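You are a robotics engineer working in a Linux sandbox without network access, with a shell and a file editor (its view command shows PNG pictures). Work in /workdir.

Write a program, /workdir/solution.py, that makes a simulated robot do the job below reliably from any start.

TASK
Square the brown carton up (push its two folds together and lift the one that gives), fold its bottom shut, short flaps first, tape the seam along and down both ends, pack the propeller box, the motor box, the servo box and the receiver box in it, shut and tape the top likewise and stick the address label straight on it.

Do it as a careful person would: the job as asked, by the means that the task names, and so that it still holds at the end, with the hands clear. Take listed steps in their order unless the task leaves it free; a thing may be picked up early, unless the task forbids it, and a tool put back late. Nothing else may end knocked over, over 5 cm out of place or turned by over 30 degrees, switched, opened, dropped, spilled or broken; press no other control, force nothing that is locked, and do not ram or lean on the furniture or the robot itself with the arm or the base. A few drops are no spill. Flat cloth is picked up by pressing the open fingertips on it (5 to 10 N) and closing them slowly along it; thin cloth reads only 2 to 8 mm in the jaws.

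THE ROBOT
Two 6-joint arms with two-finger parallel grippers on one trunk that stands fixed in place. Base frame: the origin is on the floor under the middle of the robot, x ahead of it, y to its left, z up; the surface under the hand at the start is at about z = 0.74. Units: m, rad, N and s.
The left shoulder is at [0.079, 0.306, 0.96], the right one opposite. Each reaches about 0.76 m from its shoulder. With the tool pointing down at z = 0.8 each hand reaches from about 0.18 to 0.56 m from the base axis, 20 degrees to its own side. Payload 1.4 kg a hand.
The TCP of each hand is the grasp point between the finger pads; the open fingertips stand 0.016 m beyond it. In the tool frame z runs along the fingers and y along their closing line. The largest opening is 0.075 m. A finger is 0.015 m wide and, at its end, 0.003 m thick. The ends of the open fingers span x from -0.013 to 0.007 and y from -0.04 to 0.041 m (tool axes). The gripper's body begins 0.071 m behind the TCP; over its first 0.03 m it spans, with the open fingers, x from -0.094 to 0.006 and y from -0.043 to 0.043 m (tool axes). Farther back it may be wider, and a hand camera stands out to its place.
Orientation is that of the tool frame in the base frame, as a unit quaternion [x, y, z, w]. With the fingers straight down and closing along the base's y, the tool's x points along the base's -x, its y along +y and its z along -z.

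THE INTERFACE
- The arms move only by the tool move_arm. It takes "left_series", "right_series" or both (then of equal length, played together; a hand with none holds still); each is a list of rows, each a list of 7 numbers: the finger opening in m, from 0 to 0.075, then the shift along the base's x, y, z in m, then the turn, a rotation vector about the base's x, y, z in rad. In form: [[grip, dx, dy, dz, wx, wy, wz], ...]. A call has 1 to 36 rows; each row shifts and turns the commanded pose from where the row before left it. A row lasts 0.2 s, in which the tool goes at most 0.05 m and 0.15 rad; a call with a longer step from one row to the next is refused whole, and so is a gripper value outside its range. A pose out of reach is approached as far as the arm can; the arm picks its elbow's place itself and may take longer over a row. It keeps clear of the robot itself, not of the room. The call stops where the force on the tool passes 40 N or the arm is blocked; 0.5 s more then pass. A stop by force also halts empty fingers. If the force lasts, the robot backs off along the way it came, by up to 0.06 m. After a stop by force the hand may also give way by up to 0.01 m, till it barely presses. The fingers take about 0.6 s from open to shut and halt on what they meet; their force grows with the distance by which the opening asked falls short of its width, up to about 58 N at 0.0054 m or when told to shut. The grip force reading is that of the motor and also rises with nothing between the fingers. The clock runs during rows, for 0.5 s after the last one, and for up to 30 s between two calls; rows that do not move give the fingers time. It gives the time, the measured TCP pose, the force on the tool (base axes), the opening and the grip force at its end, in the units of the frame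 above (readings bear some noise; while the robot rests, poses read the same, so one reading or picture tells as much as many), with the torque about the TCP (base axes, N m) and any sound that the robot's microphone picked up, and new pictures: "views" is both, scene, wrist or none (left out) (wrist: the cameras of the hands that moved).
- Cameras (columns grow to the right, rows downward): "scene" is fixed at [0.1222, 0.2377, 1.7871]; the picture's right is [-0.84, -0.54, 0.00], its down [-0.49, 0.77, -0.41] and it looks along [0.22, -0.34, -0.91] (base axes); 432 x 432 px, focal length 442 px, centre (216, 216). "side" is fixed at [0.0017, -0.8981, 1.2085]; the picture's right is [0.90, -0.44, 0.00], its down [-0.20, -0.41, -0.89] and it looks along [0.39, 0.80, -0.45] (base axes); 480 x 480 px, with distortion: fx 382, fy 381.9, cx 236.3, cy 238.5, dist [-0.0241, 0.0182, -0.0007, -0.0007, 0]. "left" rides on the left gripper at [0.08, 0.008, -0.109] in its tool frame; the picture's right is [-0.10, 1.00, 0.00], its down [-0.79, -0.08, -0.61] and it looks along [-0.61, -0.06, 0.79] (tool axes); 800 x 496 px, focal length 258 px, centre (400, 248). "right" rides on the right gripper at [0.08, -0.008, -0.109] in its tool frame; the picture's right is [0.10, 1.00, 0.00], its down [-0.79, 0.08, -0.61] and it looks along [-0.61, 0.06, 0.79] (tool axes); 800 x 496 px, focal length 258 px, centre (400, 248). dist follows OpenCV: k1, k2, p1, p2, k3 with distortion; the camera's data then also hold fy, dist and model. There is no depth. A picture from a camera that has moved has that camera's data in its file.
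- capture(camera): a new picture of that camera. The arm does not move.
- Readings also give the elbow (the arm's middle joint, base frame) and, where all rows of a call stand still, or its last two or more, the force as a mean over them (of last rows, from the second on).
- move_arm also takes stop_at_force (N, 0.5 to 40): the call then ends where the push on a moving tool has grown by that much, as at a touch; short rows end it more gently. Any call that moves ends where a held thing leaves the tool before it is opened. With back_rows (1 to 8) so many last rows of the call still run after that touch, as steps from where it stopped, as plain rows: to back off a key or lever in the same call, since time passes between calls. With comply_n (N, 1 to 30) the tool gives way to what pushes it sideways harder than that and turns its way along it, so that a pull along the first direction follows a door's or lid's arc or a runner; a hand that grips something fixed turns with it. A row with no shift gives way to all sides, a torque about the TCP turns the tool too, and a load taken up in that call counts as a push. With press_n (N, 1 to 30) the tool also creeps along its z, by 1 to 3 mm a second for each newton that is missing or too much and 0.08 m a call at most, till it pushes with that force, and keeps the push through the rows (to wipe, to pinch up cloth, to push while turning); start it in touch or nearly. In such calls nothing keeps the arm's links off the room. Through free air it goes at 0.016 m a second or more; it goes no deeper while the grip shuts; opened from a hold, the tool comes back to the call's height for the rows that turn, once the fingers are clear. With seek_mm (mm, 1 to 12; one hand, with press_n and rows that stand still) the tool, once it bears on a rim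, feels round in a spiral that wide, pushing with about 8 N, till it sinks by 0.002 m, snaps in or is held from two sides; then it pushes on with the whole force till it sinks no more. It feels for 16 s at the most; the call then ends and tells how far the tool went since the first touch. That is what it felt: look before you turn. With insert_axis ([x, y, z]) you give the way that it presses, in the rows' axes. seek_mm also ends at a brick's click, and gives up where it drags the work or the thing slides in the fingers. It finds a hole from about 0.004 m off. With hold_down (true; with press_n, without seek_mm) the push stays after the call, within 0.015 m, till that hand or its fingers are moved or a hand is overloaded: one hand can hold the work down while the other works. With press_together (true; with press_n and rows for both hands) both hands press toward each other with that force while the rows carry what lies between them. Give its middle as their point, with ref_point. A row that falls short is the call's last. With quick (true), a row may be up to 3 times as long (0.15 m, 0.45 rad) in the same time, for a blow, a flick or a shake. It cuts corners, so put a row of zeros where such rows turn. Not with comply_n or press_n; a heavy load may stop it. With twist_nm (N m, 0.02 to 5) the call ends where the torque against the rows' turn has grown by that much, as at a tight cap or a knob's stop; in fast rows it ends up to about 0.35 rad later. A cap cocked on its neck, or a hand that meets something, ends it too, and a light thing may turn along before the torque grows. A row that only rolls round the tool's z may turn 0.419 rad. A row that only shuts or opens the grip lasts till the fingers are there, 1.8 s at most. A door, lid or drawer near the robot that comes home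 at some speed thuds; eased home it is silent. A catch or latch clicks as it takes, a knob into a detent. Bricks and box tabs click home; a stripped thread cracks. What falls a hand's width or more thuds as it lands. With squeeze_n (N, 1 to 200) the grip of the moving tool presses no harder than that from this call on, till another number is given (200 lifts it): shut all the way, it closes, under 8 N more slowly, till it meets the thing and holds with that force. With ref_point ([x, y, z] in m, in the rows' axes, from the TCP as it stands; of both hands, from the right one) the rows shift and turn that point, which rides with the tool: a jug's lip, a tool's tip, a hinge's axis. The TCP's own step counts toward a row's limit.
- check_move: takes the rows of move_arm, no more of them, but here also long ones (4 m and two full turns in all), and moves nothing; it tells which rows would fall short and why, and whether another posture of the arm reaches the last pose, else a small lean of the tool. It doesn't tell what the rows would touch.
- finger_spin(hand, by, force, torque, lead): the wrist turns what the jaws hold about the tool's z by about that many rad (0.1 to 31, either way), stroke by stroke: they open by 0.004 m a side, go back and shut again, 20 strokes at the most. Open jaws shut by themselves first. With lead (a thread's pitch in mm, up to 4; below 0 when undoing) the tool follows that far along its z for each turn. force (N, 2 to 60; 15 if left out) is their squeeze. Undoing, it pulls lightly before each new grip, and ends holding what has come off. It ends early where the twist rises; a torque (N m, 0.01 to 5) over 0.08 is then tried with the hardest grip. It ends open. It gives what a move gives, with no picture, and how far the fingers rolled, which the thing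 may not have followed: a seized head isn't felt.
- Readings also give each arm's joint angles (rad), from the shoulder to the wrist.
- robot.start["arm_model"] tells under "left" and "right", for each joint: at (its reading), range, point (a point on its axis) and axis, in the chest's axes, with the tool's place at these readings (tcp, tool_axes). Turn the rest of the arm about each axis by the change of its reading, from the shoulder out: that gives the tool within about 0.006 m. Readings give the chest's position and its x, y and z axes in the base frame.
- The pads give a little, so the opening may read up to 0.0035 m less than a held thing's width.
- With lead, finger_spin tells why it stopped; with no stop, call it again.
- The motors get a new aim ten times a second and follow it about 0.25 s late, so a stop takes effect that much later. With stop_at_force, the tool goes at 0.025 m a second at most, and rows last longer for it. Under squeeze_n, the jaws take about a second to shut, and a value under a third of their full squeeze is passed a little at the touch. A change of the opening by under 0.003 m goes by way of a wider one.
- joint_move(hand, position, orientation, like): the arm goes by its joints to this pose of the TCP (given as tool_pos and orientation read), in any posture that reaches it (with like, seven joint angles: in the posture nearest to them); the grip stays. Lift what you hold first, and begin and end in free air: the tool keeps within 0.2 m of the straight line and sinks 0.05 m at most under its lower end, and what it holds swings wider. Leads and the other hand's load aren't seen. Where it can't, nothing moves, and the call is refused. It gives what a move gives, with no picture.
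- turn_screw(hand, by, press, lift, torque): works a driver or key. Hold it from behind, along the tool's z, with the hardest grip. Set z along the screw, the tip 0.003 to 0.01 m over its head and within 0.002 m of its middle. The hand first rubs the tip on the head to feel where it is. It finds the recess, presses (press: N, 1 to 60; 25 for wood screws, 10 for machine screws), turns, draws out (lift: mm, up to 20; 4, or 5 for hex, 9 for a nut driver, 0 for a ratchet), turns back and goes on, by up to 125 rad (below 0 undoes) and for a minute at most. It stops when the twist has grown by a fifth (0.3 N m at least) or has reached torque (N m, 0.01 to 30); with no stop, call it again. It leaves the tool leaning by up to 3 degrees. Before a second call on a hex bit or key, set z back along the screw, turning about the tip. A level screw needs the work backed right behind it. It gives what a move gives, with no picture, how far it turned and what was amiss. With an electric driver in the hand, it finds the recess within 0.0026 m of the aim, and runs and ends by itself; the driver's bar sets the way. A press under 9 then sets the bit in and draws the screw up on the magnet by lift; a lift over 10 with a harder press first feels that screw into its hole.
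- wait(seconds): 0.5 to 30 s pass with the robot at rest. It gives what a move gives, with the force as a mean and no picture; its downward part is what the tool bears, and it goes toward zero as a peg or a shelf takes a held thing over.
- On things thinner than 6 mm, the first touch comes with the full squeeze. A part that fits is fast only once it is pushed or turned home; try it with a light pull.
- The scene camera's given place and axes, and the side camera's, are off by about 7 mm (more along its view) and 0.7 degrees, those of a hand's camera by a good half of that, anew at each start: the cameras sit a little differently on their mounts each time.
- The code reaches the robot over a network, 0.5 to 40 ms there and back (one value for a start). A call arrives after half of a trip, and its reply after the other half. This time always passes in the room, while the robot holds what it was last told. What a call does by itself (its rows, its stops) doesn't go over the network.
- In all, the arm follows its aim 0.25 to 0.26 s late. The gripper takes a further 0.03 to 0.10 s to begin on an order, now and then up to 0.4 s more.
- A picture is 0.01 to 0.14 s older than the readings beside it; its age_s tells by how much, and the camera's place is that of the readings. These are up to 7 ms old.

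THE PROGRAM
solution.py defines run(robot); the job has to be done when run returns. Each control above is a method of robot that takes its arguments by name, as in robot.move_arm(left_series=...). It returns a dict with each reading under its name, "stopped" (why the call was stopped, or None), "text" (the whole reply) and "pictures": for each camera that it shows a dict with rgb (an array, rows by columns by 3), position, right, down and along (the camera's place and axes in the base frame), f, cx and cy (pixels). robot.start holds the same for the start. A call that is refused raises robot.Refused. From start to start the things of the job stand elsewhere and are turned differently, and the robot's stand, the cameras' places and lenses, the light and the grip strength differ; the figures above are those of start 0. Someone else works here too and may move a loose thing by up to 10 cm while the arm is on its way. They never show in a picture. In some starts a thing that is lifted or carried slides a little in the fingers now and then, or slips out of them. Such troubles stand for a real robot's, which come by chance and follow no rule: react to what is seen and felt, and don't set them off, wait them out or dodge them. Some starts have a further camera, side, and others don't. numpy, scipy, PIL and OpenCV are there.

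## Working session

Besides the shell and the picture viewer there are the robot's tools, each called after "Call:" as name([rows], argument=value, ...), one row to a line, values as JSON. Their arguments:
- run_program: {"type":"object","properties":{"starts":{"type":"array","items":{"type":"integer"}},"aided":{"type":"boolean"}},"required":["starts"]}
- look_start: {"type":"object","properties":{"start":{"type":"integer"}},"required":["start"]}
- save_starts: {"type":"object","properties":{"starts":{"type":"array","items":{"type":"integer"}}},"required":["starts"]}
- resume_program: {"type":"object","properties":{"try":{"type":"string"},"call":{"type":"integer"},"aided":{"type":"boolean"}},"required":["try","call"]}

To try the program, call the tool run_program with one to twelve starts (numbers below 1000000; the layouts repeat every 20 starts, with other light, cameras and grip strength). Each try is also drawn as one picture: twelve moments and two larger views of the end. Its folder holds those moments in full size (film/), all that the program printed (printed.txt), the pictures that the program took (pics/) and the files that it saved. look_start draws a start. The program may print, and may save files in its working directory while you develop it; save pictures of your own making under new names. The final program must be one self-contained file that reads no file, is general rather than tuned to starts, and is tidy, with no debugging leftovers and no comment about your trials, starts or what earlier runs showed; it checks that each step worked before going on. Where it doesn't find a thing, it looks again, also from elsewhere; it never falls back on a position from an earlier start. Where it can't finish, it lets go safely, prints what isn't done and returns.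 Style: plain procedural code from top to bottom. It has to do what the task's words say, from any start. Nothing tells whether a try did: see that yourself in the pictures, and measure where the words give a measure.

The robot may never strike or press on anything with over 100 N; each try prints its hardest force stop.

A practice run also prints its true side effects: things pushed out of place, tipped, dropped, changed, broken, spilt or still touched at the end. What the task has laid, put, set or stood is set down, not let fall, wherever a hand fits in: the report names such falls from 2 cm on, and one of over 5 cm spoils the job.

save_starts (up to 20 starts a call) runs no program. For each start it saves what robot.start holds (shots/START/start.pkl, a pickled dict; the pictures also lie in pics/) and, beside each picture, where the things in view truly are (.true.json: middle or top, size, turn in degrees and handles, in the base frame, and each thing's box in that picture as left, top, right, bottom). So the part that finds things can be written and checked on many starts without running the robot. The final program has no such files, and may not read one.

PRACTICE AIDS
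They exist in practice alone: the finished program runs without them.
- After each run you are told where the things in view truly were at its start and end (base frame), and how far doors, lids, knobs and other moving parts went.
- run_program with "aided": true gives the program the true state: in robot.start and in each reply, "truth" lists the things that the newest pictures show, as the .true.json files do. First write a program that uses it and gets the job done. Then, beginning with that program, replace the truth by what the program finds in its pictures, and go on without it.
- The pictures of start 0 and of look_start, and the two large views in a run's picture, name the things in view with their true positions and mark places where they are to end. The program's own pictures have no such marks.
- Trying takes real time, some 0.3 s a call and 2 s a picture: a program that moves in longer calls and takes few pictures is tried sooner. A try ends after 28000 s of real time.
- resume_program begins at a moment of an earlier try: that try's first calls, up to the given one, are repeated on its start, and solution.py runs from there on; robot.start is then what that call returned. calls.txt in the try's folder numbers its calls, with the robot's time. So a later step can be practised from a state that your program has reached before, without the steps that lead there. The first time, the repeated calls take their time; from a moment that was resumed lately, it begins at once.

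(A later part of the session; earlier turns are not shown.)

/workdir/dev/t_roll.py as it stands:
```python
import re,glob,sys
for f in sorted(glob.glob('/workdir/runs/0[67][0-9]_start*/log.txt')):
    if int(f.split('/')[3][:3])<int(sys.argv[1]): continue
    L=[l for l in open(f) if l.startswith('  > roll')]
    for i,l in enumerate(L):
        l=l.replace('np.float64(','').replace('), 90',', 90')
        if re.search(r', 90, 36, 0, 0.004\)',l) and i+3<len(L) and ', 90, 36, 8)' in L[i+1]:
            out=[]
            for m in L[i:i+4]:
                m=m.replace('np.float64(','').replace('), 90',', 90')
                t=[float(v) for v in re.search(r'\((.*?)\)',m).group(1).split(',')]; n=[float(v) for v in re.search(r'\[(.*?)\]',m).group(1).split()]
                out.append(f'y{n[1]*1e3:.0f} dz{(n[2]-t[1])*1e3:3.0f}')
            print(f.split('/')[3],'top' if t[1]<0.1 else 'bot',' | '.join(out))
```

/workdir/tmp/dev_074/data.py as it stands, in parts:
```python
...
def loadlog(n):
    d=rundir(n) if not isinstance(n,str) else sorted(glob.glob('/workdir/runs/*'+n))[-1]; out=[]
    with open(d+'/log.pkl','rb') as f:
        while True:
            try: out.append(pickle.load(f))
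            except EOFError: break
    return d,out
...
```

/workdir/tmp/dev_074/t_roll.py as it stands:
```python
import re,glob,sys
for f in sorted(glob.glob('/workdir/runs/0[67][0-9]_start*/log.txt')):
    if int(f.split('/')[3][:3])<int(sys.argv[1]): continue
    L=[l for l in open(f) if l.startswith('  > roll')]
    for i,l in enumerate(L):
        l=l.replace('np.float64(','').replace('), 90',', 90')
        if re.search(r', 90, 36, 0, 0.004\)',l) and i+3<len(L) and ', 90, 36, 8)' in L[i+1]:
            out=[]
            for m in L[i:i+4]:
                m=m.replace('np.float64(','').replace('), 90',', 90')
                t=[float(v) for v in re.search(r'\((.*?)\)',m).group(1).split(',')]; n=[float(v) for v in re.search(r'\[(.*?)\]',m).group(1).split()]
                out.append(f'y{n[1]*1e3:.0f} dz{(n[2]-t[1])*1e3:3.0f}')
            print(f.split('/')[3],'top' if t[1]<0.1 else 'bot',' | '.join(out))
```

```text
truly, at the start (base frame, m): brown carton middle [0.466, -0.095, 0.742], turned -99.0 degrees; propeller box middle [0.627, -0.215, 0.757], turned -105.0 degrees; brown carton inside top [0.422, -0.088, 0.828], turned -99.0 degrees; motor box middle [0.452, 0.133, 0.76], turned 12.0 degrees; servo box middle [0.387, 0.27, 0.758], turned -98.0 degrees; receiver box middle [0.49, 0.239, 0.753], turned 149.0 degrees; address label middle [0.643, 0.128, 0.815], turned -92.0 degrees; brown carton back bottom flap middle [0.346, -0.248, 0.752], turned to 0.0 degrees (shut 90.0, open 0.0); brown carton back wall middle [0.439, -0.262, 0.752], turned to 178.0 degrees (shut 90.0, open 0.0); brown carton front bottom flap middle [0.373, -0.08, 0.742], turned to 0.0 degrees (shut 90.0, open 0.0); brown carton left bottom flap middle [0.382, -0.046, 0.749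], turned to 0.0 degrees (shut 90.0, open 0.0); brown carton left wall middle [0.471, -0.06, 0.749], turned to 2.0 degrees (shut 90.0, open 0.0); brown carton back top flap middle [0.531, -0.277, 0.752], turned to 0.0 degrees (shut 90.0, open 0.0); brown carton front top flap middle [0.558, -0.11, 0.742], turned to 0.0 degrees (shut 90.0, open 0.0); brown carton left top flap middle [0.56, -0.074, 0.749], turned to 0.0 degrees (shut 90.0, open 0.0); red tape gun middle [0.411, -0.451, 0.769], turned -25.0 degrees
truly, at the end (base frame, m): brown carton middle [0.486, -0.13, 0.792], turned -65.0 degrees; address label middle [0.448, -0.149, 0.845], turned -155.0 degrees; red tape gun middle [0.316, -0.547, 0.769], turned 10.0 degrees; brown carton right top flap middle [0.441, -0.242, 0.839], turned to 90.0 degrees (shut 90.0, open 0.0); brown carton right wall middle [0.461, -0.281, 0.792], turned to 87.8 degrees (shut 90.0, open 0.0); brown carton back wall middle [0.332, -0.211, 0.792], turned to 92.2 degrees (shut 90.0, open 0.0); brown carton back top flap middle [0.371, -0.192, 0.843], turned to 89.8 degrees (shut 90.0, open 0.0); brown carton back bottom flap middle [0.371, -0.192, 0.742], turned to 90.0 degrees (shut 90.0, open 0.0); folded t-shirt middle [0.113, -0.827, 0.769], turned 169.0 degrees; folded t-shirt middle [0.122, -0.832, 0.749], turned 166.0 degrees; brown carton front top flap middle [0.447, -0.149, 0.843], turned to 90.2 degrees (shut 90.0, open 0.0); brown carton left top flap middle [0.376, -0.099, 0.839], turned to 89.9 degrees (shut 90.0, open 0.0)
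truly, parts that move: brown carton back bottom flap turns from 90 (shut) to 0 (open) degrees: 0 at the start, -1.5 to 90.3 on the way, 90 at the end; brown carton back wall turns from 90 (shut) to 0 (open) degrees: 178 at the start, 45 to 178 on the way, 92.2 at the end; brown carton front bottom flap turns from 90 (shut) to 0 (open) degrees: 0 at the start, -1.5 to 90.3 on the way, 90 at the end; brown carton left bottom flap turns from 90 (shut) to 0 (open) degrees: 0 at the start, -21.3 to 148.4 on the way, 89.8 at the end; brown carton left wall turns from 90 (shut) to 0 (open) degrees: 2 at the start, 2 to 135 on the way, 87.8 at the end; brown carton back top flap turns from 90 (shut) to 0 (open) degrees: 0 at the start, -0.3 to 90.3 on the way, 89.8 at the end; brown carton front top flap turns from 90 (shut) to 0 (open) degrees: 0 at the start, -1.5 to 90.3 on the way, 90.2 at the end; brown carton left top flap turns from 90 (shut) to 0 (open) degrees: 0 at the start, 0 to 92.3 on the way, 89.9 at the end
end: call 758 t 1382.0 wall 2103 mid 0.409 -0.170 0.052 yaw -65 tilt 90 BT=90 FB=90 FT=90 LT=90 LW=88 RT=90

start 107: the program ran to its end; ended at 1401 s after 808 calls; force stops 0; side effects: none; picture: runs/074_start107/film.png
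truly, at the start (base frame, m): brown carton middle [0.351, -0.088, 0.742], turned -103.0 degrees; propeller box middle [0.527, -0.215, 0.757], turned -105.0 degrees; brown carton inside top [0.307, -0.079, 0.828], turned -103.0 degrees; motor box middle [0.418, 0.087, 0.76], turned 64.0 degrees; servo box middle [0.278, 0.229, 0.758], turned 13.0 degrees; receiver box middle [0.435, 0.237, 0.753], turned 56.0 degrees; address label middle [0.531, 0.143, 0.815], turned -103.0 degrees; brown carton left wall middle [0.359, -0.054, 0.749], turned to 2.0 degrees (shut 90.0, open 0.0); brown carton left bottom flap middle [0.271, -0.034, 0.749], turned to 0.0 degrees (shut 90.0, open 0.0); brown carton front bottom flap middle [0.259, -0.068, 0.742], turned to 0.0 degrees (shut 90.0, open 0.0); brown carton left top flap middle [0.446, -0.074, 0.749], turned to 0.0 degrees (shut 90.0, open 0.0); brown carton front top flap middle [0.443, -0.109, 0.742], turned to 0.0 degrees (shut 90.0, open 0.0); brown carton back wall middle [0.314, -0.254, 0.752], turned to 178.0 degrees (shut 90.0, open 0.0); brown carton back bottom flap middle [0.222, -0.234, 0.752], turned to 0.0 degrees (shut 90.0, open 0.0); brown carton back top flap middle [0.405, -0.275, 0.752], turned to 0.0 degrees (shut 90.0, open 0.0); label feeder middle [0.557, 0.137, 0.777], turned -103.0 degrees
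truly, at the end (base frame, m): brown carton middle [0.483, -0.12, 0.792], turned -64.0 degrees; address label middle [0.448, -0.142, 0.845], turned -154.0 degrees; red tape gun middle [0.238, -0.535, 0.769], turned -9.0 degrees; brown carton right top flap middle [0.44, -0.232, 0.839], turned to 90.0 degrees (shut 90.0, open 0.0); brown carton right wall middle [0.461, -0.27, 0.792], turned to 87.9 degrees (shut 90.0, open 0.0); brown carton back wall middle [0.33, -0.202, 0.792], turned to 92.1 degrees (shut 90.0, open 0.0); brown carton back top flap middle [0.369, -0.183, 0.843], turned to 90.0 degrees (shut 90.0, open 0.0); brown carton front top flap middle [0.444, -0.139, 0.843], turned to 90.3 degrees (shut 90.0, open 0.0); washing basket middle [0.394, -0.852, 0.775], turned 167.0 degrees; brown carton left top flap middle [0.373, -0.09, 0.839], turned to 90.0 degrees (shut 90.0, open 0.0)
truly, parts that move: brown carton left wall turns from 90 (shut) to 0 (open) degrees: 2 at the start, 2 to 135 on the way, 87.9 at the end; brown carton left bottom flap turns from 90 (shut) to 0 (open) degrees: 0 at the start, -21.2 to 150.4 on the way, 89.8 at the end; brown carton front bottom flap turns from 90 (shut) to 0 (open) degrees: 0 at the start, -1.5 to 90.3 on the way, 90 at the end; brown carton left top flap turns from 90 (shut) to 0 (open) degrees: 0 at the start, 0 to 97.8 on the way, 90 at the end; brown carton front top flap turns from 90 (shut) to 0 (open) degrees: 0 at the start, -1.5 to 90.3 on the way, 90.3 at the end; brown carton back wall turns from 90 (shut) to 0 (open) degrees: 178 at the start, 45 to 178 on the way, 92.1 at the end; brown carton back bottom flap turns from 90 (shut) to 0 (open) degrees: 0 at the start, -0.5 to 90.3 on the way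, 90 at the end; brown carton back top flap turns from 90 (shut) to 0 (open) degrees: 0 at the start, -0.5 to 90.3 on the way, 90 at the end
end: call 808 t 1399.2 wall 2091 mid 0.406 -0.161 0.052 yaw -64 tilt 90 BT=90 FT=90 LT=90 LW=88 RT=90

start 108: the program ran to its end; ended at 1319 s after 768 calls; force stops 0; side effects: none; picture: runs/074_start108/film.png
truly, at the start (base frame, m): brown carton middle [0.351, -0.056, 0.742], turned -99.0 degrees; propeller box middle [0.506, -0.287, 0.757], turned 75.0 degrees; brown carton inside top [0.307, -0.05, 0.828], turned -99.0 degrees; motor box middle [0.358, 0.148, 0.76], turned 3.0 degrees; servo box middle [0.315, 0.269, 0.758], turned -63.0 degrees; receiver box middle [0.422, 0.234, 0.753], turned 88.0 degrees; address label middle [0.544, 0.153, 0.815], turned -71.0 degrees; brown carton back wall middle [0.325, -0.224, 0.752], turned to 178.0 degrees (shut 90.0, open 0.0); brown carton back bottom flap middle [0.232, -0.21, 0.752], turned to 0.0 degrees (shut 90.0, open 0.0); brown carton front bottom flap middle [0.258, -0.042, 0.742], turned to 0.0 degrees (shut 90.0, open 0.0); brown carton left wall middle [0.356, -0.022, 0.749], turned to 2.0 degrees (shut 90.0, open 0.0); brown carton left bottom flap middle [0.267, -0.008, 0.749], turned to 0.0 degrees (shut 90.0, open 0.0); label feeder middle [0.568, 0.162, 0.777], turned -71.0 degrees; brown carton back top flap middle [0.418, -0.238, 0.752], turned to 0.0 degrees (shut 90.0, open 0.0); brown carton front top flap middle [0.444, -0.07, 0.742], turned to 0.0 degrees (shut 90.0, open 0.0); brown carton left top flap middle [0.445, -0.035, 0.749], turned to 0.0 degrees (shut 90.0, open 0.0)
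truly, at the end (base frame, m): brown carton middle [0.465, -0.114, 0.792], turned -64.0 degrees; address label middle [0.428, -0.134, 0.845], turned -155.0 degrees; red tape gun middle [0.275, -0.521, 0.769], turned 1.0 degrees; brown carton right top flap middle [0.423, -0.226, 0.839], turned to 90.0 degrees (shut 90.0, open 0.0); brown carton right wall middle [0.443, -0.264, 0.792], turned to 88.6 degrees (shut 90.0, open 0.0); brown carton back wall middle [0.312, -0.195, 0.792], turned to 91.4 degrees (shut 90.0, open 0.0); brown carton back top flap middle [0.35, -0.176, 0.843], turned to 90.0 degrees (shut 90.0, open 0.0); washing basket middle [0.394, -0.802, 0.775], turned 167.0 degrees; brown carton front top flap middle [0.427, -0.134, 0.843], turned to 90.3 degrees (shut 90.0, open 0.0); folded t-shirt middle [0.013, -0.777, 0.769], turned 169.0 degrees; label feeder middle [0.568, 0.162, 0.777], turned -71.0 degrees; folded t-shirt middle [0.022, -0.782, 0.749], turned 166.0 degrees; brown carton left top flap middle [0.354, -0.084, 0.839], turned to 90.0 degrees (shut 90.0, open 0.0)
truly, parts that move: brown carton back wall turns from 90 (shut) to 0 (open) degrees: 178 at the start, 45 to 178 on the way, 91.4 at the end; brown carton back bottom flap turns from 90 (shut) to 0 (open) degrees: 0 at the start, -0.7 to 90.3 on the way, 90 at the end; brown carton front bottom flap turns from 90 (shut) to 0 (open) degrees: 0 at the start, -1.5 to 90.3 on the way, 90 at the end; brown carton left wall turns from 90 (shut) to 0 (open) degrees: 2 at the start, 2 to 135 on the way, 88.6 at the end; brown carton left bottom flap turns from 90 (shut) to 0 (open) degrees: 0 at the start, -19.6 to 149.7 on the way, 89.8 at the end; brown carton back top flap turns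 from 90 (shut) to 0 (open) degrees: 0 at the start, -0.4 to 90.3 on the way, 90 at the end; brown carton front top flap turns from 90 (shut) to 0 (open) degrees: 0 at the start, -1.5 to 90.3 on the way, 90.3 at the end; brown carton left top flap turns from 90 (shut) to 0 (open) degrees: 0 at the start, 0 to 97.8 on the way, 90 at the end
end: call 768 t 1317.8 wall 1994 mid 0.389 -0.154 0.052 yaw -64 tilt 90 BT=90 FB=90 FT=90 LT=90 LW=89 RT=90

start 109: the program ran to its end; ended at 1417 s after 814 calls; force stops 0; side effects: none; picture: runs/074_start109/film.png
truly, at the start (base frame, m): brown carton middle [0.351, -0.138, 0.742], turned -103.0 degrees; propeller box middle [0.527, -0.265, 0.757], turned -105.0 degrees; brown carton inside top [0.307, -0.129, 0.828], turned -103.0 degrees; motor box middle [0.307, 0.159, 0.76], turned -92.0 degrees; servo box middle [0.42, 0.175, 0.758], turned 164.0 degrees; receiver box middle [0.417, 0.083, 0.753], turned -35.0 degrees; address label middle [0.531, 0.093, 0.815], turned -103.0 degrees; brown carton left wall middle [0.359, -0.104, 0.749], turned to 2.0 degrees (shut 90.0, open 0.0); brown carton front top flap middle [0.443, -0.159, 0.742], turned to 0.0 degrees (shut 90.0, open 0.0); brown carton left top flap middle [0.446, -0.124, 0.749], turned to 0.0 degrees (shut 90.0, open 0.0); brown carton back wall middle [0.314, -0.304, 0.752], turned to 178.0 degrees (shut 90.0, open 0.0); brown carton front bottom flap middle [0.259, -0.118, 0.742], turned to 0.0 degrees (shut 90.0, open 0.0); brown carton left bottom flap middle [0.271, -0.084, 0.749], turned to 0.0 degrees (shut 90.0, open 0.0); brown carton back top flap middle [0.405, -0.325, 0.752], turned to 0.0 degrees (shut 90.0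, open 0.0); brown carton back bottom flap middle [0.222, -0.284, 0.752], turned to 0.0 degrees (shut 90.0, open 0.0); brown carton right wall middle [0.306, -0.339, 0.745], turned to 2.0 degrees (shut 90.0, open 0.0)
truly, at the end (base frame, m): brown carton middle [0.482, -0.133, 0.792], turned -64.0 degrees; address label middle [0.444, -0.151, 0.845], turned -154.0 degrees; red tape gun middle [0.445, -0.483, 0.769], turned 79.0 degrees; brown carton right top flap middle [0.439, -0.245, 0.839], turned to 90.0 degrees (shut 90.0, open 0.0); brown carton right wall middle [0.459, -0.283, 0.792], turned to 87.9 degrees (shut 90.0, open 0.0); brown carton back wall middle [0.329, -0.214, 0.792], turned to 92.1 degrees (shut 90.0, open 0.0); brown carton back top flap middle [0.368, -0.195, 0.843], turned to 89.9 degrees (shut 90.0, open 0.0); brown carton back bottom flap middle [0.368, -0.195, 0.742], turned to 90.0 degrees (shut 90.0, open 0.0); brown carton front top flap middle [0.443, -0.152, 0.843], turned to 90.2 degrees (shut 90.0, open 0.0); brown carton left top flap middle [0.372, -0.102, 0.839], turned to 90.0 degrees (shut 90.0, open 0.0)
truly, parts that move: brown carton left wall turns from 90 (shut) to 0 (open) degrees: 2 at the start, 2 to 135 on the way, 87.9 at the end; brown carton front top flap turns from 90 (shut) to 0 (open) degrees: 0 at the start, -1.5 to 90.3 on the way, 90.2 at the end; brown carton left top flap turns from 90 (shut) to 0 (open) degrees: 0 at the start, 0 to 94.9 on the way, 90 at the end; brown carton back wall turns from 90 (shut) to 0 (open) degrees: 178 at the start, 45 to 178 on the way, 92.1 at the end; brown carton front bottom flap turns from 90 (shut) to 0 (open) degrees: 0 at the start, -1.5 to 90.3 on the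 way, 90 at the end; brown carton left bottom flap turns from 90 (shut) to 0 (open) degrees: 0 at the start, -20.7 to 151.6 on the way, 89.8 at the end; brown carton back top flap turns from 90 (shut) to 0 (open) degrees: 0 at the start, 0 to 90.3 on the way, 89.9 at the end; brown carton back bottom flap turns from 90 (shut) to 0 (open) degrees: 0 at the start, -0.8 to 90.3 on the way, 90 at the end
call 628 trouble: stopped in row 25 (right hand): the held thing left the tool; the commanded pose is now th @ travel<tape_on<tape_seam
end: call 814 t 1414.4 wall 2092 mid 0.405 -0.173 0.052 yaw -64 tilt 90 BB=90 BT=90 FT=90 LT=90 LW=88 RT=90

start 110: the program ran to its end; ended at 1305 s after 737 calls; force stops 0; side effects: none; picture: runs/074_start110/film.png
truly, at the start (base frame, m): brown carton middle [0.422, -0.099, 0.742], turned -108.0 degrees; propeller box middle [0.577, -0.215, 0.757], turned -105.0 degrees; brown carton inside top [0.38, -0.085, 0.828], turned -108.0 degrees; motor box middle [0.362, 0.115, 0.76], turned 8.0 degrees; servo box middle [0.414, 0.247, 0.758], turned 129.0 degrees; receiver box middle [0.487, 0.118, 0.753], turned 122.0 degrees; address label middle [0.629, 0.135, 0.815], turned -130.0 degrees; brown carton front bottom flap middle [0.333, -0.07, 0.742], turned to 0.0 degrees (shut 90.0, open 0.0); brown carton left bottom flap middle [0.348, -0.038, 0.749], turned to 0.0 degrees (shut 90.0, open 0.0); brown carton back bottom flap middle [0.279, -0.231, 0.752], turned to 0.0 degrees (shut 90.0, open 0.0); brown carton left wall middle [0.433, -0.066, 0.749], turned to 2.0 degrees (shut 90.0, open 0.0); brown carton back wall middle [0.368, -0.26, 0.752], turned to 178.0 degrees (shut 90.0, open 0.0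); brown carton front top flap middle [0.511, -0.129, 0.742], turned to 0.0 degrees (shut 90.0, open 0.0); brown carton left top flap middle [0.518, -0.094, 0.749], turned to 0.0 degrees (shut 90.0, open 0.0); brown carton back top flap middle [0.457, -0.29, 0.752], turned to 0.0 degrees (shut 90.0, open 0.0); red tape gun middle [0.351, -0.465, 0.769], turned -16.0 degrees
truly, at the end (base frame, m): brown carton middle [0.47, -0.128, 0.792], turned -63.0 degrees; address label middle [0.433, -0.15, 0.845], turned -153.0 degrees; red tape gun middle [0.265, -0.472, 0.769], turned 30.0 degrees; brown carton right top flap middle [0.428, -0.241, 0.839], turned to 90.0 degrees (shut 90.0, open 0.0); brown carton right wall middle [0.449, -0.279, 0.792], turned to 88.0 degrees (shut 90.0, open 0.0); brown carton back wall middle [0.318, -0.212, 0.792], turned to 92.0 degrees (shut 90.0, open 0.0); brown carton back top flap middle [0.356, -0.192, 0.843], turned to 89.9 degrees (shut 90.0, open 0.0); brown carton back bottom flap middle [0.356, -0.192, 0.742], turned to 90.0 degrees (shut 90.0, open 0.0); brown carton front top flap middle [0.431, -0.148, 0.843], turned to 90.2 degrees (shut 90.0, open 0.0); brown carton left top flap middle [0.359, -0.099, 0.839], turned to 90.0 degrees (shut 90.0, open 0.0); folded t-shirt middle [0.063, -0.827, 0.769], turned 169.0 degrees; folded t-shirt middle [0.072, -0.832, 0.749], turned 166.0 degrees; brown carton front bottom flap middle [0.431, -0.148, 0.742], turned to 90.0 degrees (shut 90.0, open 0.0)
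truly, parts that move: brown carton front bottom flap turns from 90 (shut) to 0 (open) degrees: 0 at the start, -1.5 to 90.4 on the way, 90 at the end; brown carton left bottom flap turns from 90 (shut) to 0 (open) degrees: 0 at the start, -21.1 to 151.8 on the way, 89.8 at the end; brown carton back bottom flap turns from 90 (shut) to 0 (open) degrees: 0 at the start, -1.5 to 90.3 on the way, 90 at the end; brown carton left wall turns from 90 (shut) to 0 (open) degrees: 2 at the start, 2 to 135 on the way, 88 at the end; brown carton back wall turns from 90 (shut) to 0 (open) degrees: 178 at the start, 45 to 178 on the way, 92 at the end; brown carton front top flap turns from 90 (shut) to 0 (open) degrees: 0 at the start, -1.5 to 90.3 on the way, 90.2 at the end; brown carton left top flap turns from 90 (shut) to 0 (open) degrees: 0 at the start, 0 to 92.9 on the way, 90 at the end; brown carton back top flap turns from 90 (shut) to 0 (open) degrees: 0 at the start, -0.5 to 90.3 on the way, 89.9 at the end
end: call 737 t 1303.7 wall 1987 mid 0.394 -0.170 0.052 yaw -63 tilt 90 BB=90 BT=90 FB=90 FT=90 LT=90 LW=88 RT=90

start 111: the program ran to its end; ended at 1509 s after 886 calls; force stops 0; side effects: none; picture: runs/074_start111/film.png
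truly, at the start (base frame, m): brown carton middle [0.333, -0.047, 0.742], turned -107.0 degrees; propeller box middle [0.477, -0.165, 0.757], turned -105.0 degrees; brown carton inside top [0.29, -0.034, 0.828], turned -107.0 degrees; motor box middle [0.233, 0.183, 0.76], turned -108.0 degrees; servo box middle [0.314, 0.253, 0.758], turned 67.0 degrees; receiver box middle [0.345, 0.146, 0.753], turned 84.0 degrees; address label middle [0.514, 0.22, 0.815], turned -121.0 degrees; brown carton left bottom flap middle [0.257, 0.013, 0.749], turned to 0.0 degrees (shut 90.0, open 0.0); brown carton front bottom flap middle [0.243, -0.019, 0.742], turned to 0.0 degrees (shut 90.0, open 0.0); brown carton left wall middle [0.343, -0.014, 0.749], turned to 2.0 degrees (shut 90.0, open 0.0); label feeder middle [0.537, 0.206, 0.777], turned -121.0 degrees; brown carton back bottom flap middle [0.193, -0.182, 0.752], turned to 0.0 degrees (shut 90.0, open 0.0); brown carton back wall middle [0.283, -0.209, 0.752], turned to 178.0 degrees (shut 90.0, open 0.0); brown carton left top flap middle [0.429, -0.04, 0.749], turned to 0.0 degrees (shut 90.0, open 0.0); brown carton front top flap middle [0.422, -0.075, 0.742], turned to 0.0 degrees (shut 90.0, open 0.0); brown carton back top flap middle [0.372, -0.237, 0.752], turned to 0.0 degrees (shut 90.0, open 0.0)
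truly, at the end (base frame, m): brown carton middle [0.459, -0.103, 0.792], turned -64.0 degrees; address label middle [0.419, -0.125, 0.845], turned -155.0 degrees; red tape gun middle [0.271, -0.523, 0.769], turned 0.0 degrees; brown carton right top flap middle [0.416, -0.216, 0.839], turned to 89.9 degrees (shut 90.0, open 0.0); brown carton right wall middle [0.436, -0.254, 0.792], turned to 87.7 degrees (shut 90.0, open 0.0); brown carton back top flap middle [0.345, -0.167, 0.843], turned to 90.0 degrees (shut 90.0, open 0.0); brown carton back wall middle [0.306, -0.186, 0.792], turned to 92.3 degrees (shut 90.0, open 0.0); washing basket middle [0.344, -0.802, 0.775], turned 167.0 degrees; label feeder middle [0.537, 0.206, 0.777], turned -121.0 degrees; brown carton front top flap middle [0.42, -0.122, 0.843], turned to 90.2 degrees (shut 90.0, open 0.0)
truly, parts that move: brown carton left bottom flap turns from 90 (shut) to 0 (open) degrees: 0 at the start, -20.7 to 150.8 on the way, 89.8 at the end; brown carton front bottom flap turns from 90 (shut) to 0 (open) degrees: 0 at the start, -1.5 to 90.3 on the way, 90 at the end; brown carton left wall turns from 90 (shut) to 0 (open) degrees: 2 at the start, 2 to 135 on the way, 87.7 at the end; brown carton back bottom flap turns from 90 (shut) to 0 (open) degrees: 0 at the start, -1.3 to 90.3 on the way, 90 at the end; brown carton back wall turns from 90 (shut) to 0 (open) degrees: 178 at the start, 45 to 178 on the way, 92.3 at the end; brown carton left top flap turns from 90 (shut) to 0 (open) degrees: 0 at the start, 0 to 96.9 on the way, 89.9 at the end; brown carton front top flap turns from 90 (shut) to 0 (open) degrees: 0 at the start, -1.5 to 90.3 on the way, 90.2 at the end; brown carton back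 top flap turns from 90 (shut) to 0 (open) degrees: 0 at the start, -0.9 to 90.3 on the way, 90 at the end
call 507 trouble: an arm fell short @ take<fetch<stow
call 531 trouble: an arm fell short @ take<fetch<stow
call 555 trouble: an arm fell short @ take<fetch<stow
call 579 trouble: an arm fell short @ take<fetch<stow
call 603 trouble: an arm fell short @ take<fetch<stow
end: call 886 t 1507.9 wall 2314 mid 0.383 -0.144 0.052 yaw -64 tilt 90 BT=90 FB=90 FT=90 LT=90 LW=88 RT=90
```

```bash
cd /workdir/dev; ./G 074_start111 490 508 | cut -c1-200; python3 - <<'E'
from data import *
d,L=loadlog('074_start111')
for k,name,kw,e,st in L:
    if k in (507,): print(e['text'][:600]); print(e.get('right_joint angles'), e.get('left_joint angles'))
E
./G 074_start111 603 635 | grep -v settle | cut -c1-200
```

```text
#490 t=854 lower<put L e=1,0,1 a=0 F=0,1,0 g=41.6 
#491 t=855 lower<put L e=-0,1,1 a=0 F=0,1,1 g=41.6 
#492 t=855 settle<lower L e=-0,-1,-0 a=0 F=-2,2,0 g=41.6 
#493 t=856 settle<lower L e=1,-2,-1 a=0 F=1,-1,-2 g=41.6 
#494 t=857 settle<lower L e=1,-2,-2 a=0 F=1,-3,-3 g=41.6 
#495 t=858 lower<put L e=1,-1,1 a=0 F=0,-0,1 g=41.6 
#496 t=858 lower<put L e=0,-0,1 a=0 F=-1,0,-0 g=41.6 
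#497 t=860 release<put L e=1,-1,0 a=0 F=-1,2,2 g=54.8 
#498 t=861 put<move L e=3,-4,-3 a=1 F=0,-0,-2 g=54.8 
  > spot servo box [0.219 0.081 1.574] 0.57 0.98 [0.002 0.002 0.007] | err [-0. -3.] 0 z 0.018 age 0
#500 t=864 travel<park L e=3,2,-3 a=1 F=1,0,-1 g=54.8 
#501 t=870 travel<hover R e=4,0,5 a=2 F=1,0,0 g=68.4 
#502 t=871 settle<hover R e=1,1,4 a=1 F=0,0,2 g=68.4 
#503 t=872 settle<hover R e=1,2,3 a=1 F=-0,0,1 g=68.3 
  > spot servo box [0.219 0.086 1.578] 0.72 0.98 [0.002 0.002 0.007] | err [0. 2.] 0 z 0.018 age 0
#505 t=873 take<fetch R e=1,-2,13 a=0 F=-0,-4,2 g=68.3  !["row 1 (row 1: the arm would meet the robot's body; short by 0.009 m and 0.0 rad)"]
Trouble: an arm fell short
  > TROUBLE an arm fell short @ play<go<take<fetch<stow<pack
  > show trouble mid 0.369 -0.132 0.052 yaw -62 tilt 90 BB=90 FB=90 LB=90 LT=2 LW=88
#508 t=874 withdraw<back_off L e=1,-1,-0 a=0 F=-1,1,2 g=54.8 
taken
None None
  > show trouble mid 0.369 -0.132 0.052 yaw -62 tilt 90 BB=90 FB=90 LB=90 LT=2 LW=88
#604 t=1024 withdraw<back_off L e=0,-0,0 a=0 F=1,-1,0 g=74.8 
#605 t=1025 withdraw<back_off L e=0,-0,0 a=0 F=-1,0,-0 g=74.8 
#606 t=1026 withdraw<back_off L e=3,0,-1 a=1 F=-1,-2,-3 g=74.8 
#607 t=1027 withdraw<back_off R e=0,0,0 a=0 F=1,-1,3 g=67.8 
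#608 t=1028 withdraw<back_off R e=2,0,0 a=0 F=1,-4,3 g=74.6 
#609 t=1030 withdraw<back_off R e=1,1,-6 a=0 F=0,0,-2 g=74.8 
#610 t=1031 travel<park L e=-2,-2,-0 a=1 F=2,2,1 g=74.8 
#611 t=1037 travel<park R e=3,1,-3 a=1 F=2,-2,1 g=74.8 
#612 t=1038 rest<back_off L e=-0,-2,-1 a=1 F=1,1,0 g=74.8 
#613 t=1038 rest<back_off R e=2,0,-2 a=1 F=1,1,-1 g=74.8 
#614 t=1042 travel<see_carton L e=-3,4,-1 a=2 F=-2,1,-2 g=74.8 
#615 t=1045 travel<see_carton R e=3,-2,0 a=1 F=-3,-1,-1 g=74.8 
#618 t=1049 travel<park L e=3,-0,-1 a=1 F=2,1,2 g=74.8 
#619 t=1051 travel<park R e=-1,2,-1 a=1 F=2,-2,1 g=74.8 
    guess 0.371 -0.136 yaw 27.4 sh 3 up [0 1 5 3] lo [90 90 90 90]  -> 0.371 -0.136 yaw 27.3 sh 3 up [0 1 5 3] lo [90 90 90 90]  0.83 2.77
  > carton 0.371 -0.136 yaw 27.3 sh 3 up [0 1 5 3] lo [90 90 90 90]  share 0.83 | TRUE mid 0.369 -0.132 0.052 yaw -62 tilt 90 BB=90 LT=2 LW=88 RB=90
#621 t=1058 travel<hover R e=5,-3,3 a=2 F=0,-0,1 g=67.8 
  > spot servo box [0.22  0.086 1.578] 0.71 0.98 [0.002 0.002 0.007] | err [1. 2.] 0 z 0.018 age 0
#626 t=1061 take<fetch R e=-2,-1,4 a=1 F=-1,-1,0 g=67.8 
#628 t=1063 take<fetch R e=-1,-1,4 a=1 F=0,-0,1 g=67.8 
#629 t=1065 take<fetch R e=-0,0,3 a=0 F=2,4,6 g=41.7 
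  > shut servo box 0.0417
#630 t=1067 take<fetch R e=-0,1,-3 a=0 F=2,2,-2 g=41.7 
#631 t=1072 travel<hover R e=1,3,-0 a=2 F=2,2,1 g=41.7 
  > bare 0
#634 t=1075 stow<pack R e=-3,-2,2 a=1 F=0,-0,0 g=41.7 
```

```bash
cd /workdir/dev; ./G 074_start104 738 752 | cut -c1-200; cat label.py; ./G 074_start100 | sed -n '/MARK 10/,/TROUBLE/p' | grep -v "roll<\|guess" | cut -c1-200
```

```text
  > show at tab mid 0.382 -0.168 0.052 yaw -65 tilt 90 BT=90 FT=90 LT=90 LW=88 RT=90
  > spot label [ 0.548  0.083 -0.461] 0.90 0.95 [0.001 0.001 0.009] | err [-1. -1.] -0 z 0.075 age 0
#742 t=1323 peel<stick_label L e=4,-1,4 a=1 F=-2,0,3 g=49.8 
#743 t=1324 settle<peel L e=2,-1,2 a=1 F=-2,-0,1 g=49.8 
#744 t=1325 settle<peel L e=1,-0,0 a=1 F=-0,1,0 g=49.8 
#745 t=1326 settle<peel L e=1,-0,-1 a=1 F=0,0,-2 g=49.8 
#746 t=1327 peel<stick_label L e=4,1,8 a=3 F=-1,1,-0 g=0.2  STOP row 1 (left hand): passed its limit at 40 N (the readings are from after the stop)
Trouble: stopped in row 1 (left hand): the force on the tool passed its limit at 40 N (the readings are from after the stop); the commanded pose is now the measured one
  > TROUBLE stopped in row 1 (left hand): the force on the tool passed its limit at 40 N (the readings are from after the stop); the commanded pose is now the measured one @ play<go<peel<stick_label<a
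  > show trouble mid 0.382 -0.168 0.052 yaw -65 tilt 90 BT=90 FT=90 LT=90 LW=88 RT=90
#749 t=1328 withdraw<back_off L e=0,0,-0 a=0 F=0,0,0 g=0.2 
#750 t=1329 withdraw<back_off L e=0,-0,0 a=0 F=-1,0,-0 g=15.4 
#751 t=1331 withdraw<back_off L e=2,-3,3 a=1 F=1,-1,-2 g=15.4 
#752 t=1331 withdraw<back_off R e=-0,2,-1 a=0 F=2,-1,1 g=51.9 
from pack import *

PEEL = ((0.002, 0.012), (0.006, 0.025), (0.014, 0.045), (0.022, 0.065), (0.025, 0.085), (0, 0.11))


def tab_pose(L, R, x, z):
    """The left fingertips, with the axes R, on the tab of a label at L, or shifted by x and z from there."""
    return L @ tip([x - 0.042, 0, z], R)


def dab_pose(L, x, height, push=0):
    return bearing("right", L @ tip([x, 0, 0.003 + height], axes(150, 20)), -push * Z)


def dab(L, *places):
    """Press on the label at these places along it, one after another."""
    for last, x in zip(places[:1] + places, places):
        go("right", dab_pose(L, last, 0.015), dab_pose(L, x, 0.015), dab_pose(L, x, 0, 2), *[dab_pose(L, x, 0, 12)] * 3, speed=0.06)


def label_place():
    """Where the label belongs: in the middle of the far top flap, along the seam."""
    F, top = carton_frame()
    return F @ pose([WIDE / 4 + 0.001, 0, top + BOARD], rot(Z, -90))


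def tab_axes(L):
    """The left hand's axes, relative to the label at L, that suit both peeling it and laying it down."""
    def merit(skew, roll):
        poses = [joints("left", tab_pose(at, axes(skew, 65, roll), x, z)) for at in (L, label_place()) for x, z in ((-0.05, 0), (0, 0), *PEEL[-2:])]
        clear = min(gauge("left", ("label",))(*balls("left", q, 0.05)).min() for q, _ in poses[:4])
        return min(clear, 0.02) + 0.1 * min(0.15, *[room for _, room in poses]) - 0.0001 * abs(skew) + 0.00002 * roll

    skew, roll = max(((skew, roll) for skew in range(-40, 41, 10) for roll in (90, -90)), key=lambda choice: merit(*choice))
    DBG[0]("pitch", (skew, roll))
    return axes(skew, 65, roll)


def feeder():
    return shifted(S["things"]["label"][0], (LABEL_HEIGHT - 0.003) * Z)


def label_in_hand():
    return "tab" in S and len(S["load"]["left"]) > 0


def peel():
    """Pinch the label's tab with the left hand and peel it off the feeder."""
    find(["label"], feeder()[:2, 3])
    L = feeder()
    R = tab_axes(L)
    lead = hover("left", tab_pose(L, R, -0.045, 0), 0.05)
    DBG[0]("show", "at tab")
    require(spot("label", [look("scene"), look("left")], place_of(L), 0.04) and apart(L, feeder())[0] < 0.01, "the label has moved")
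    go("left", shifted(tab_pose(L, R, -0.002, 0), lead), speed=0.05)
    lead = settle({"left": tab_pose(L, R, 0, 0)})["left"]
    go("left", aimed("left"), grip=0, squeeze_n=200)
    go("left", *[shifted(tab_pose(L, R, x, z), lead) for x, z in PEEL], speed=0.03)
    S["tab"], S["load"]["left"] = R, np.array([[0, 0, z, 0.04] for z in (0.04, 0.08)])


def leave_label(L, lead):
    """Open the left jaws and draw them off the tab of the label at L."""
    S["load"]["left"] = NO_LOAD
    go("left", shifted(tab_pose(L, S["tab"], 0, 0.016), lead), aimed("left"), grip=0.014)
    go("left", shifted(tab_pose(L, S["tab"], -0.02, 0.018), lead), speed=0.03)
    go("left", shifted(tab_pose(L, S["tab"], -0.06, 0.04), lead), speed=0.05)
    park("left")


def lay_label():
    """Lower the label onto the carton, and press it down with the right hand while the left one lets go."""
    L, R = label_place(), S["tab"]
    lead = hover("left", tab_pose(L, R, 0.02, 0.075))
    if spot("label", [look("scene")], place_of(feeder()), 0.02):
        S["load"]["left"] = NO_LOAD
        raise Trouble("the label has stayed on its feeder")
    check_unmoved()
    DBG[0]("show", "label above")
    for x, z in ((0.02, 0.055), (0.01, 0.04), (0.003, 0.022), (0, 0.01)):
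        go("left", shifted(tab_pose(L, R, x, z), lead), speed=0.03)
        lead = settle({"left": tab_pose(L, R, x, z)})["left"]
    S["load"]["left"] = NO_LOAD
    travel("right", dab_pose(L, 0.043, 0.03), 0)
    dab(L, 0.043, 0.014)
    leave_label(L, lead)
    go("right", dab_pose(L, 0.014, 0.015), speed=0.06)
    dab(L, -0.014, -0.043)
    go("right", dab_pose(L, -0.043, 0.04), speed=0.06)


def label_on_carton():
    """The label's pose on the carton's top, or None if it is not there."""
    views, L = see_carton(), label_place()
    faces = label_faces() + (L[2, 3] - TABLE) * Z
    place = match(views, "white", faces, place_of(L), 0.08, place_of(L)[2] + np.radians(np.arange(-45, 46, 5)))[0]
    place, share, _ = fit_shape(views, "white", lambda x: apply(frame(*x), faces), place, [0.02, 0.02, 0.3])
    DBG[0]("label", place - place_of(L), share)
    return frame(*place, L[2, 3]) if share > 0.5 else None


def stick_label():
    L = label_on_carton() if "tab" in S and not label_in_hand() else None
    if L is None:
        if not label_in_hand():
            peel()
        lay_label()
    else:
        travel("right", dab_pose(L, 0.043, 0.03), 0)
        dab(L, 0.043, 0.014, -0.014, -0.043)
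        go("right", dab_pose(L, -0.043, 0.04), speed=0.06)
    L = label_on_carton()
    require(L is not None and apart(L, label_place())[1] < 10 * DEGREE, "the label is not straight on the carton")


def return_label():
    """Lay a label that is still in the hand back on its feeder."""
    if label_in_hand():
        lead = hover("left", tab_pose(feeder(), S["tab"], 0, 0.08))
        go("left", shifted(tab_pose(feeder(), S["tab"], 0, 0.01), lead), speed=0.03)
        leave_label(feeder(), lead)
677== MARK 10 tape the top: call 677 t=1174 wall 1795 cpu 157
680  > spot gun [ 0.248 -0.646 -0.196] 0.66 0.91 [0.002 0.002 0.005] | err [ 4. -5.] -0 z 0.029 age 0
683  > shut gun 0.0217
692  > grip [-0.001 -0.     0.004] 0.9649
697  > show tape starts mid 0.383 -0.146 0.052 yaw -62 tilt 90 BT=90 FB=90 FT=90 LT=90 LW=88 RB=90 RT=90
725  > show tape down mid 0.383 -0.145 0.052 yaw -62 tilt 90 BT=90 FT=90 LT=90 LW=88 RT=90
743Trouble: no whole strip covers the seam and both ends
743  > TROUBLE no whole strip covers the seam and both ends @ require<tape<attempt
```

```bash
cd /workdir/dev; ./G 074_start100 696 730 | grep -v "settle\|travel" | sed 's/np.float64//g' | cut -c1-130; python3 t_roll.py 74 | awk '{print $1,$2,$(NF-2),$(NF-1),$NF}' | tr '\n' ';'; python3 mont.py 074_start104 2 640 740 741 747 748
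```

```text
  > show tape starts mid 0.383 -0.146 0.052 yaw -62 tilt 90 BT=90 FB=90 FT=90 LT=90 LW=88 RB=90 RT=90
#698 t=1209 roll<tape_on R e=16,-24,-4 a=15 F=3,-7,-5 g=21.7 
  > roll (-0.1235, 0.06600000000000002, -90, 120, 8) [-0.    -0.124  0.068] [0.005 0.    0.001]
#699 t=1210 roll<tape_on R e=18,-25,-6 a=14 F=4,-6,-7 g=21.7  !['rip']
  > roll (-0.1235, 0.08800000000000001, -90, 120, 8) [ 0.    -0.125  0.09 ] [0.005 0.    0.001]
#700 t=1212 roll<tape_on R e=13,-18,1 a=9 F=5,-6,-2 g=21.7  !['rip, rip']
  > roll (-0.1235, 0.10200000000000001, -90, 112, 6) [ 0.004 -0.123  0.111] [0.002 0.    0.001]
#701 t=1212 roll<tape_on R e=12,-16,-1 a=9 F=3,-4,-3 g=21.7 
  > roll (-0.1235, 0.10800000000000001, -90, 112, 6) [ 0.002 -0.119  0.117] [0.001 0.    0.001]
#702 t=1213 roll<tape_on R e=3,-6,-11 a=2 F=1,-1,-5 g=21.7 
  > roll (-0.1235, 0.11400000000000002, -90, 112, 6) [-0.013 -0.088  0.128] [0.009 0.    0.001]
#703 t=1215 roll<tape_on R e=-4,1,-13 a=4 F=3,-1,-4 g=21.7 
  > roll (-0.1035, 0.10800000000000001, 0, 100, 0, 0.004) [ 0.012 -0.104  0.13 ] [0.001 0.    0.   ]
#704 t=1218 roll<tape_on R e=6,-0,18 a=4 F=-0,-1,7 g=21.7 
  > roll (-0.0995, 0.10800000000000001, 0, 90, 9) [ 0.    -0.1    0.118] [0.001 0.    0.   ]
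#705 t=1220 roll<tape_on R e=11,-1,25 a=7 F=2,-1,6 g=21.7  !['rip']
  > roll (-0.07, 0.10800000000000001, 0, 82, 9) [ 0.    -0.076  0.117] [0.001 0.    0.   ]
#706 t=1221 roll<tape_on R e=10,1,27 a=7 F=3,0,6 g=21.7  !['rip']
  > roll (-0.04, 0.10800000000000001, 0, 80, 9) [-0.002 -0.046  0.117] [0.002 0.    0.   ]
#707 t=1223 let_up<tape_on L e=1,-3,-1 a=1 F=0,-0,-2 g=60.3 
#709 t=1230 roll<tape_off R e=4,-1,15 a=3 F=0,-2,5 g=21.7  !['rip, rip']
  > roll (0.02, 0.10800000000000001, 0, 60, 9) [-0.006  0.013  0.115] [0.005 0.    0.   ]
#710 t=1234 roll<tape_off R e=0,-8,-1 a=5 F=-1,-3,2 g=21.7  !['rip, rip, rip']
  > roll (0.08, 0.10800000000000001, 0, 36, 8) [-0.001  0.079  0.113] [0.006 0.    0.   ]
#714 t=1242 press_down<tape_off L e=6,-28,32 a=10 F=1,0,20 g=0.0 
#715 t=1244 roll<tape_off R e=2,-7,-0 a=4 F=0,-3,3 g=21.7  !['rip']
  > roll (0.095, 0.10800000000000001, 0, 36, 8) [0.004 0.097 0.113] [0.004 0.001 0.   ]
#716 t=1245 roll<tape_off R e=1,-4,1 a=3 F=0,-4,2 g=21.7 
  > roll (0.11549999999999999, 0.10800000000000001, 0, 36, 7, -0.002) [0.004 0.121 0.113] [0.001 0.001 0.   ]
#717 t=1246 roll<tape_off R e=2,-4,0 a=4 F=1,-3,2 g=21.7 
  > roll (0.1235, 0.10800000000000001, 0, 36, 7, -0.002) [0.003 0.128 0.113] [-0.001  0.001  0.   ]
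#718 t=1247 roll<tape_off R e=-2,-2,-3 a=1 F=-0,-4,-4 g=21.7 
  > roll (0.1315, 0.10800000000000001, 0, 36, 7, -0.002) [0.001 0.149 0.102] [-0.001  0.001  0.   ]
#719 t=1248 roll<tape_off R e=-6,7,6 a=2 F=-6,4,6 g=21.7  !['rip']
  > roll (0.1235, (0.07672961656725519), 90, 36, 0, 0.004) [0.002 0.144 0.093] [-0.002  0.     0.   ]
#720 t=1250 roll<tape_off R e=-1,1,-4 a=2 F=-1,1,-2 g=21.7 
  > roll (0.1235, (0.07672961656725519), 90, 36, 0, 0.014) [-0.002  0.147  0.082] [-0.001  0.     0.   ]
#721 t=1253 roll<tape_off R e=-10,34,-2 a=19 F=-6,7,-1 g=21.7  !['rip']
  > roll (0.1235, (0.0727296165672552), 90, 36, 8) [0.002 0.141 0.066] [-0.002  0.    -0.006]
#722 t=1254 roll<tape_off R e=-9,36,-1 a=18 F=-8,8,2 g=21.7  !['rip']
  > roll (0.1235, (0.060729616567255194), 90, 36, 8) [0.002 0.14  0.058] [-0.003  0.    -0.006]
#723 t=1255 roll<tape_off R e=-9,37,1 a=18 F=-5,9,2 g=21.7  !['snap, rip']
  > roll (0.1235, (0.0487296165672552), 90, 36, 8) [0.002 0.14  0.047] [-0.005  0.    -0.006]
  > show tape down mid 0.383 -0.145 0.052 yaw -62 tilt 90 BT=90 FT=90 LT=90 LW=88 RT=90
#726 t=1256 roll<tape_off R e=-3,7,-3 a=4 F=-0,-2,-2 g=21.7 
  > roll (0.1235, (0.0487296165672552), 90, 36, 0, 0.004) [0.001 0.145 0.046] [-0.005  0.    -0.006]
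#727 t=1258 let_up<tape_off L e=5,-1,-3 a=1 F=0,-1,-2 g=0.0 
#729 t=1265 roll<tape_off R e=-2,3,-3 a=1 F=0,5,-4 g=21.7 
  > roll (0.1235, (0.0487296165672552), 90, 66, 1) [0.002 0.131 0.052] [-0.006  0.    -0.006]
#730 t=1268 roll<tape_off R e=-1,-1,-9 a=1 F=1,0,-5 g=21.7  !['snap']
  > roll (0.1235, 0.168, 90, 70, 0, 0.06) [-0.001  0.194  0.166] [-0.006  0.    -0.006]
074_start100 bot y131 dz 6;074_start100 top y127 dz 7;074_start101 bot y128 dz 9;074_start101 top y135 dz 5;074_start102 bot y127 dz 7;074_start102 top y131 dz 5;074_start103 bot y127 dz 7;074_start103 top y134 dz 2;074_start104 bot y129 dz 8;074_start104 top y134 dz 6;074_start105 bot y128 dz 9;074_start105 top y135 dz 6;074_start106 bot y125 dz 9;074_start106 top y133 dz 3;074_start107 bot y129 dz 9;074_start107 top y130 dz 7;074_start108 bot y127 dz 9;074_start108 top y132 dz 5;074_start109 bot y127 dz 7;074_start109 top y134 dz 3;074_start110 bot y128 dz 8;074_start110 top y135 dz 6;074_start111 bot y125 dz 9;074_start111 top y131 dz 6;(1280, 1280)
```

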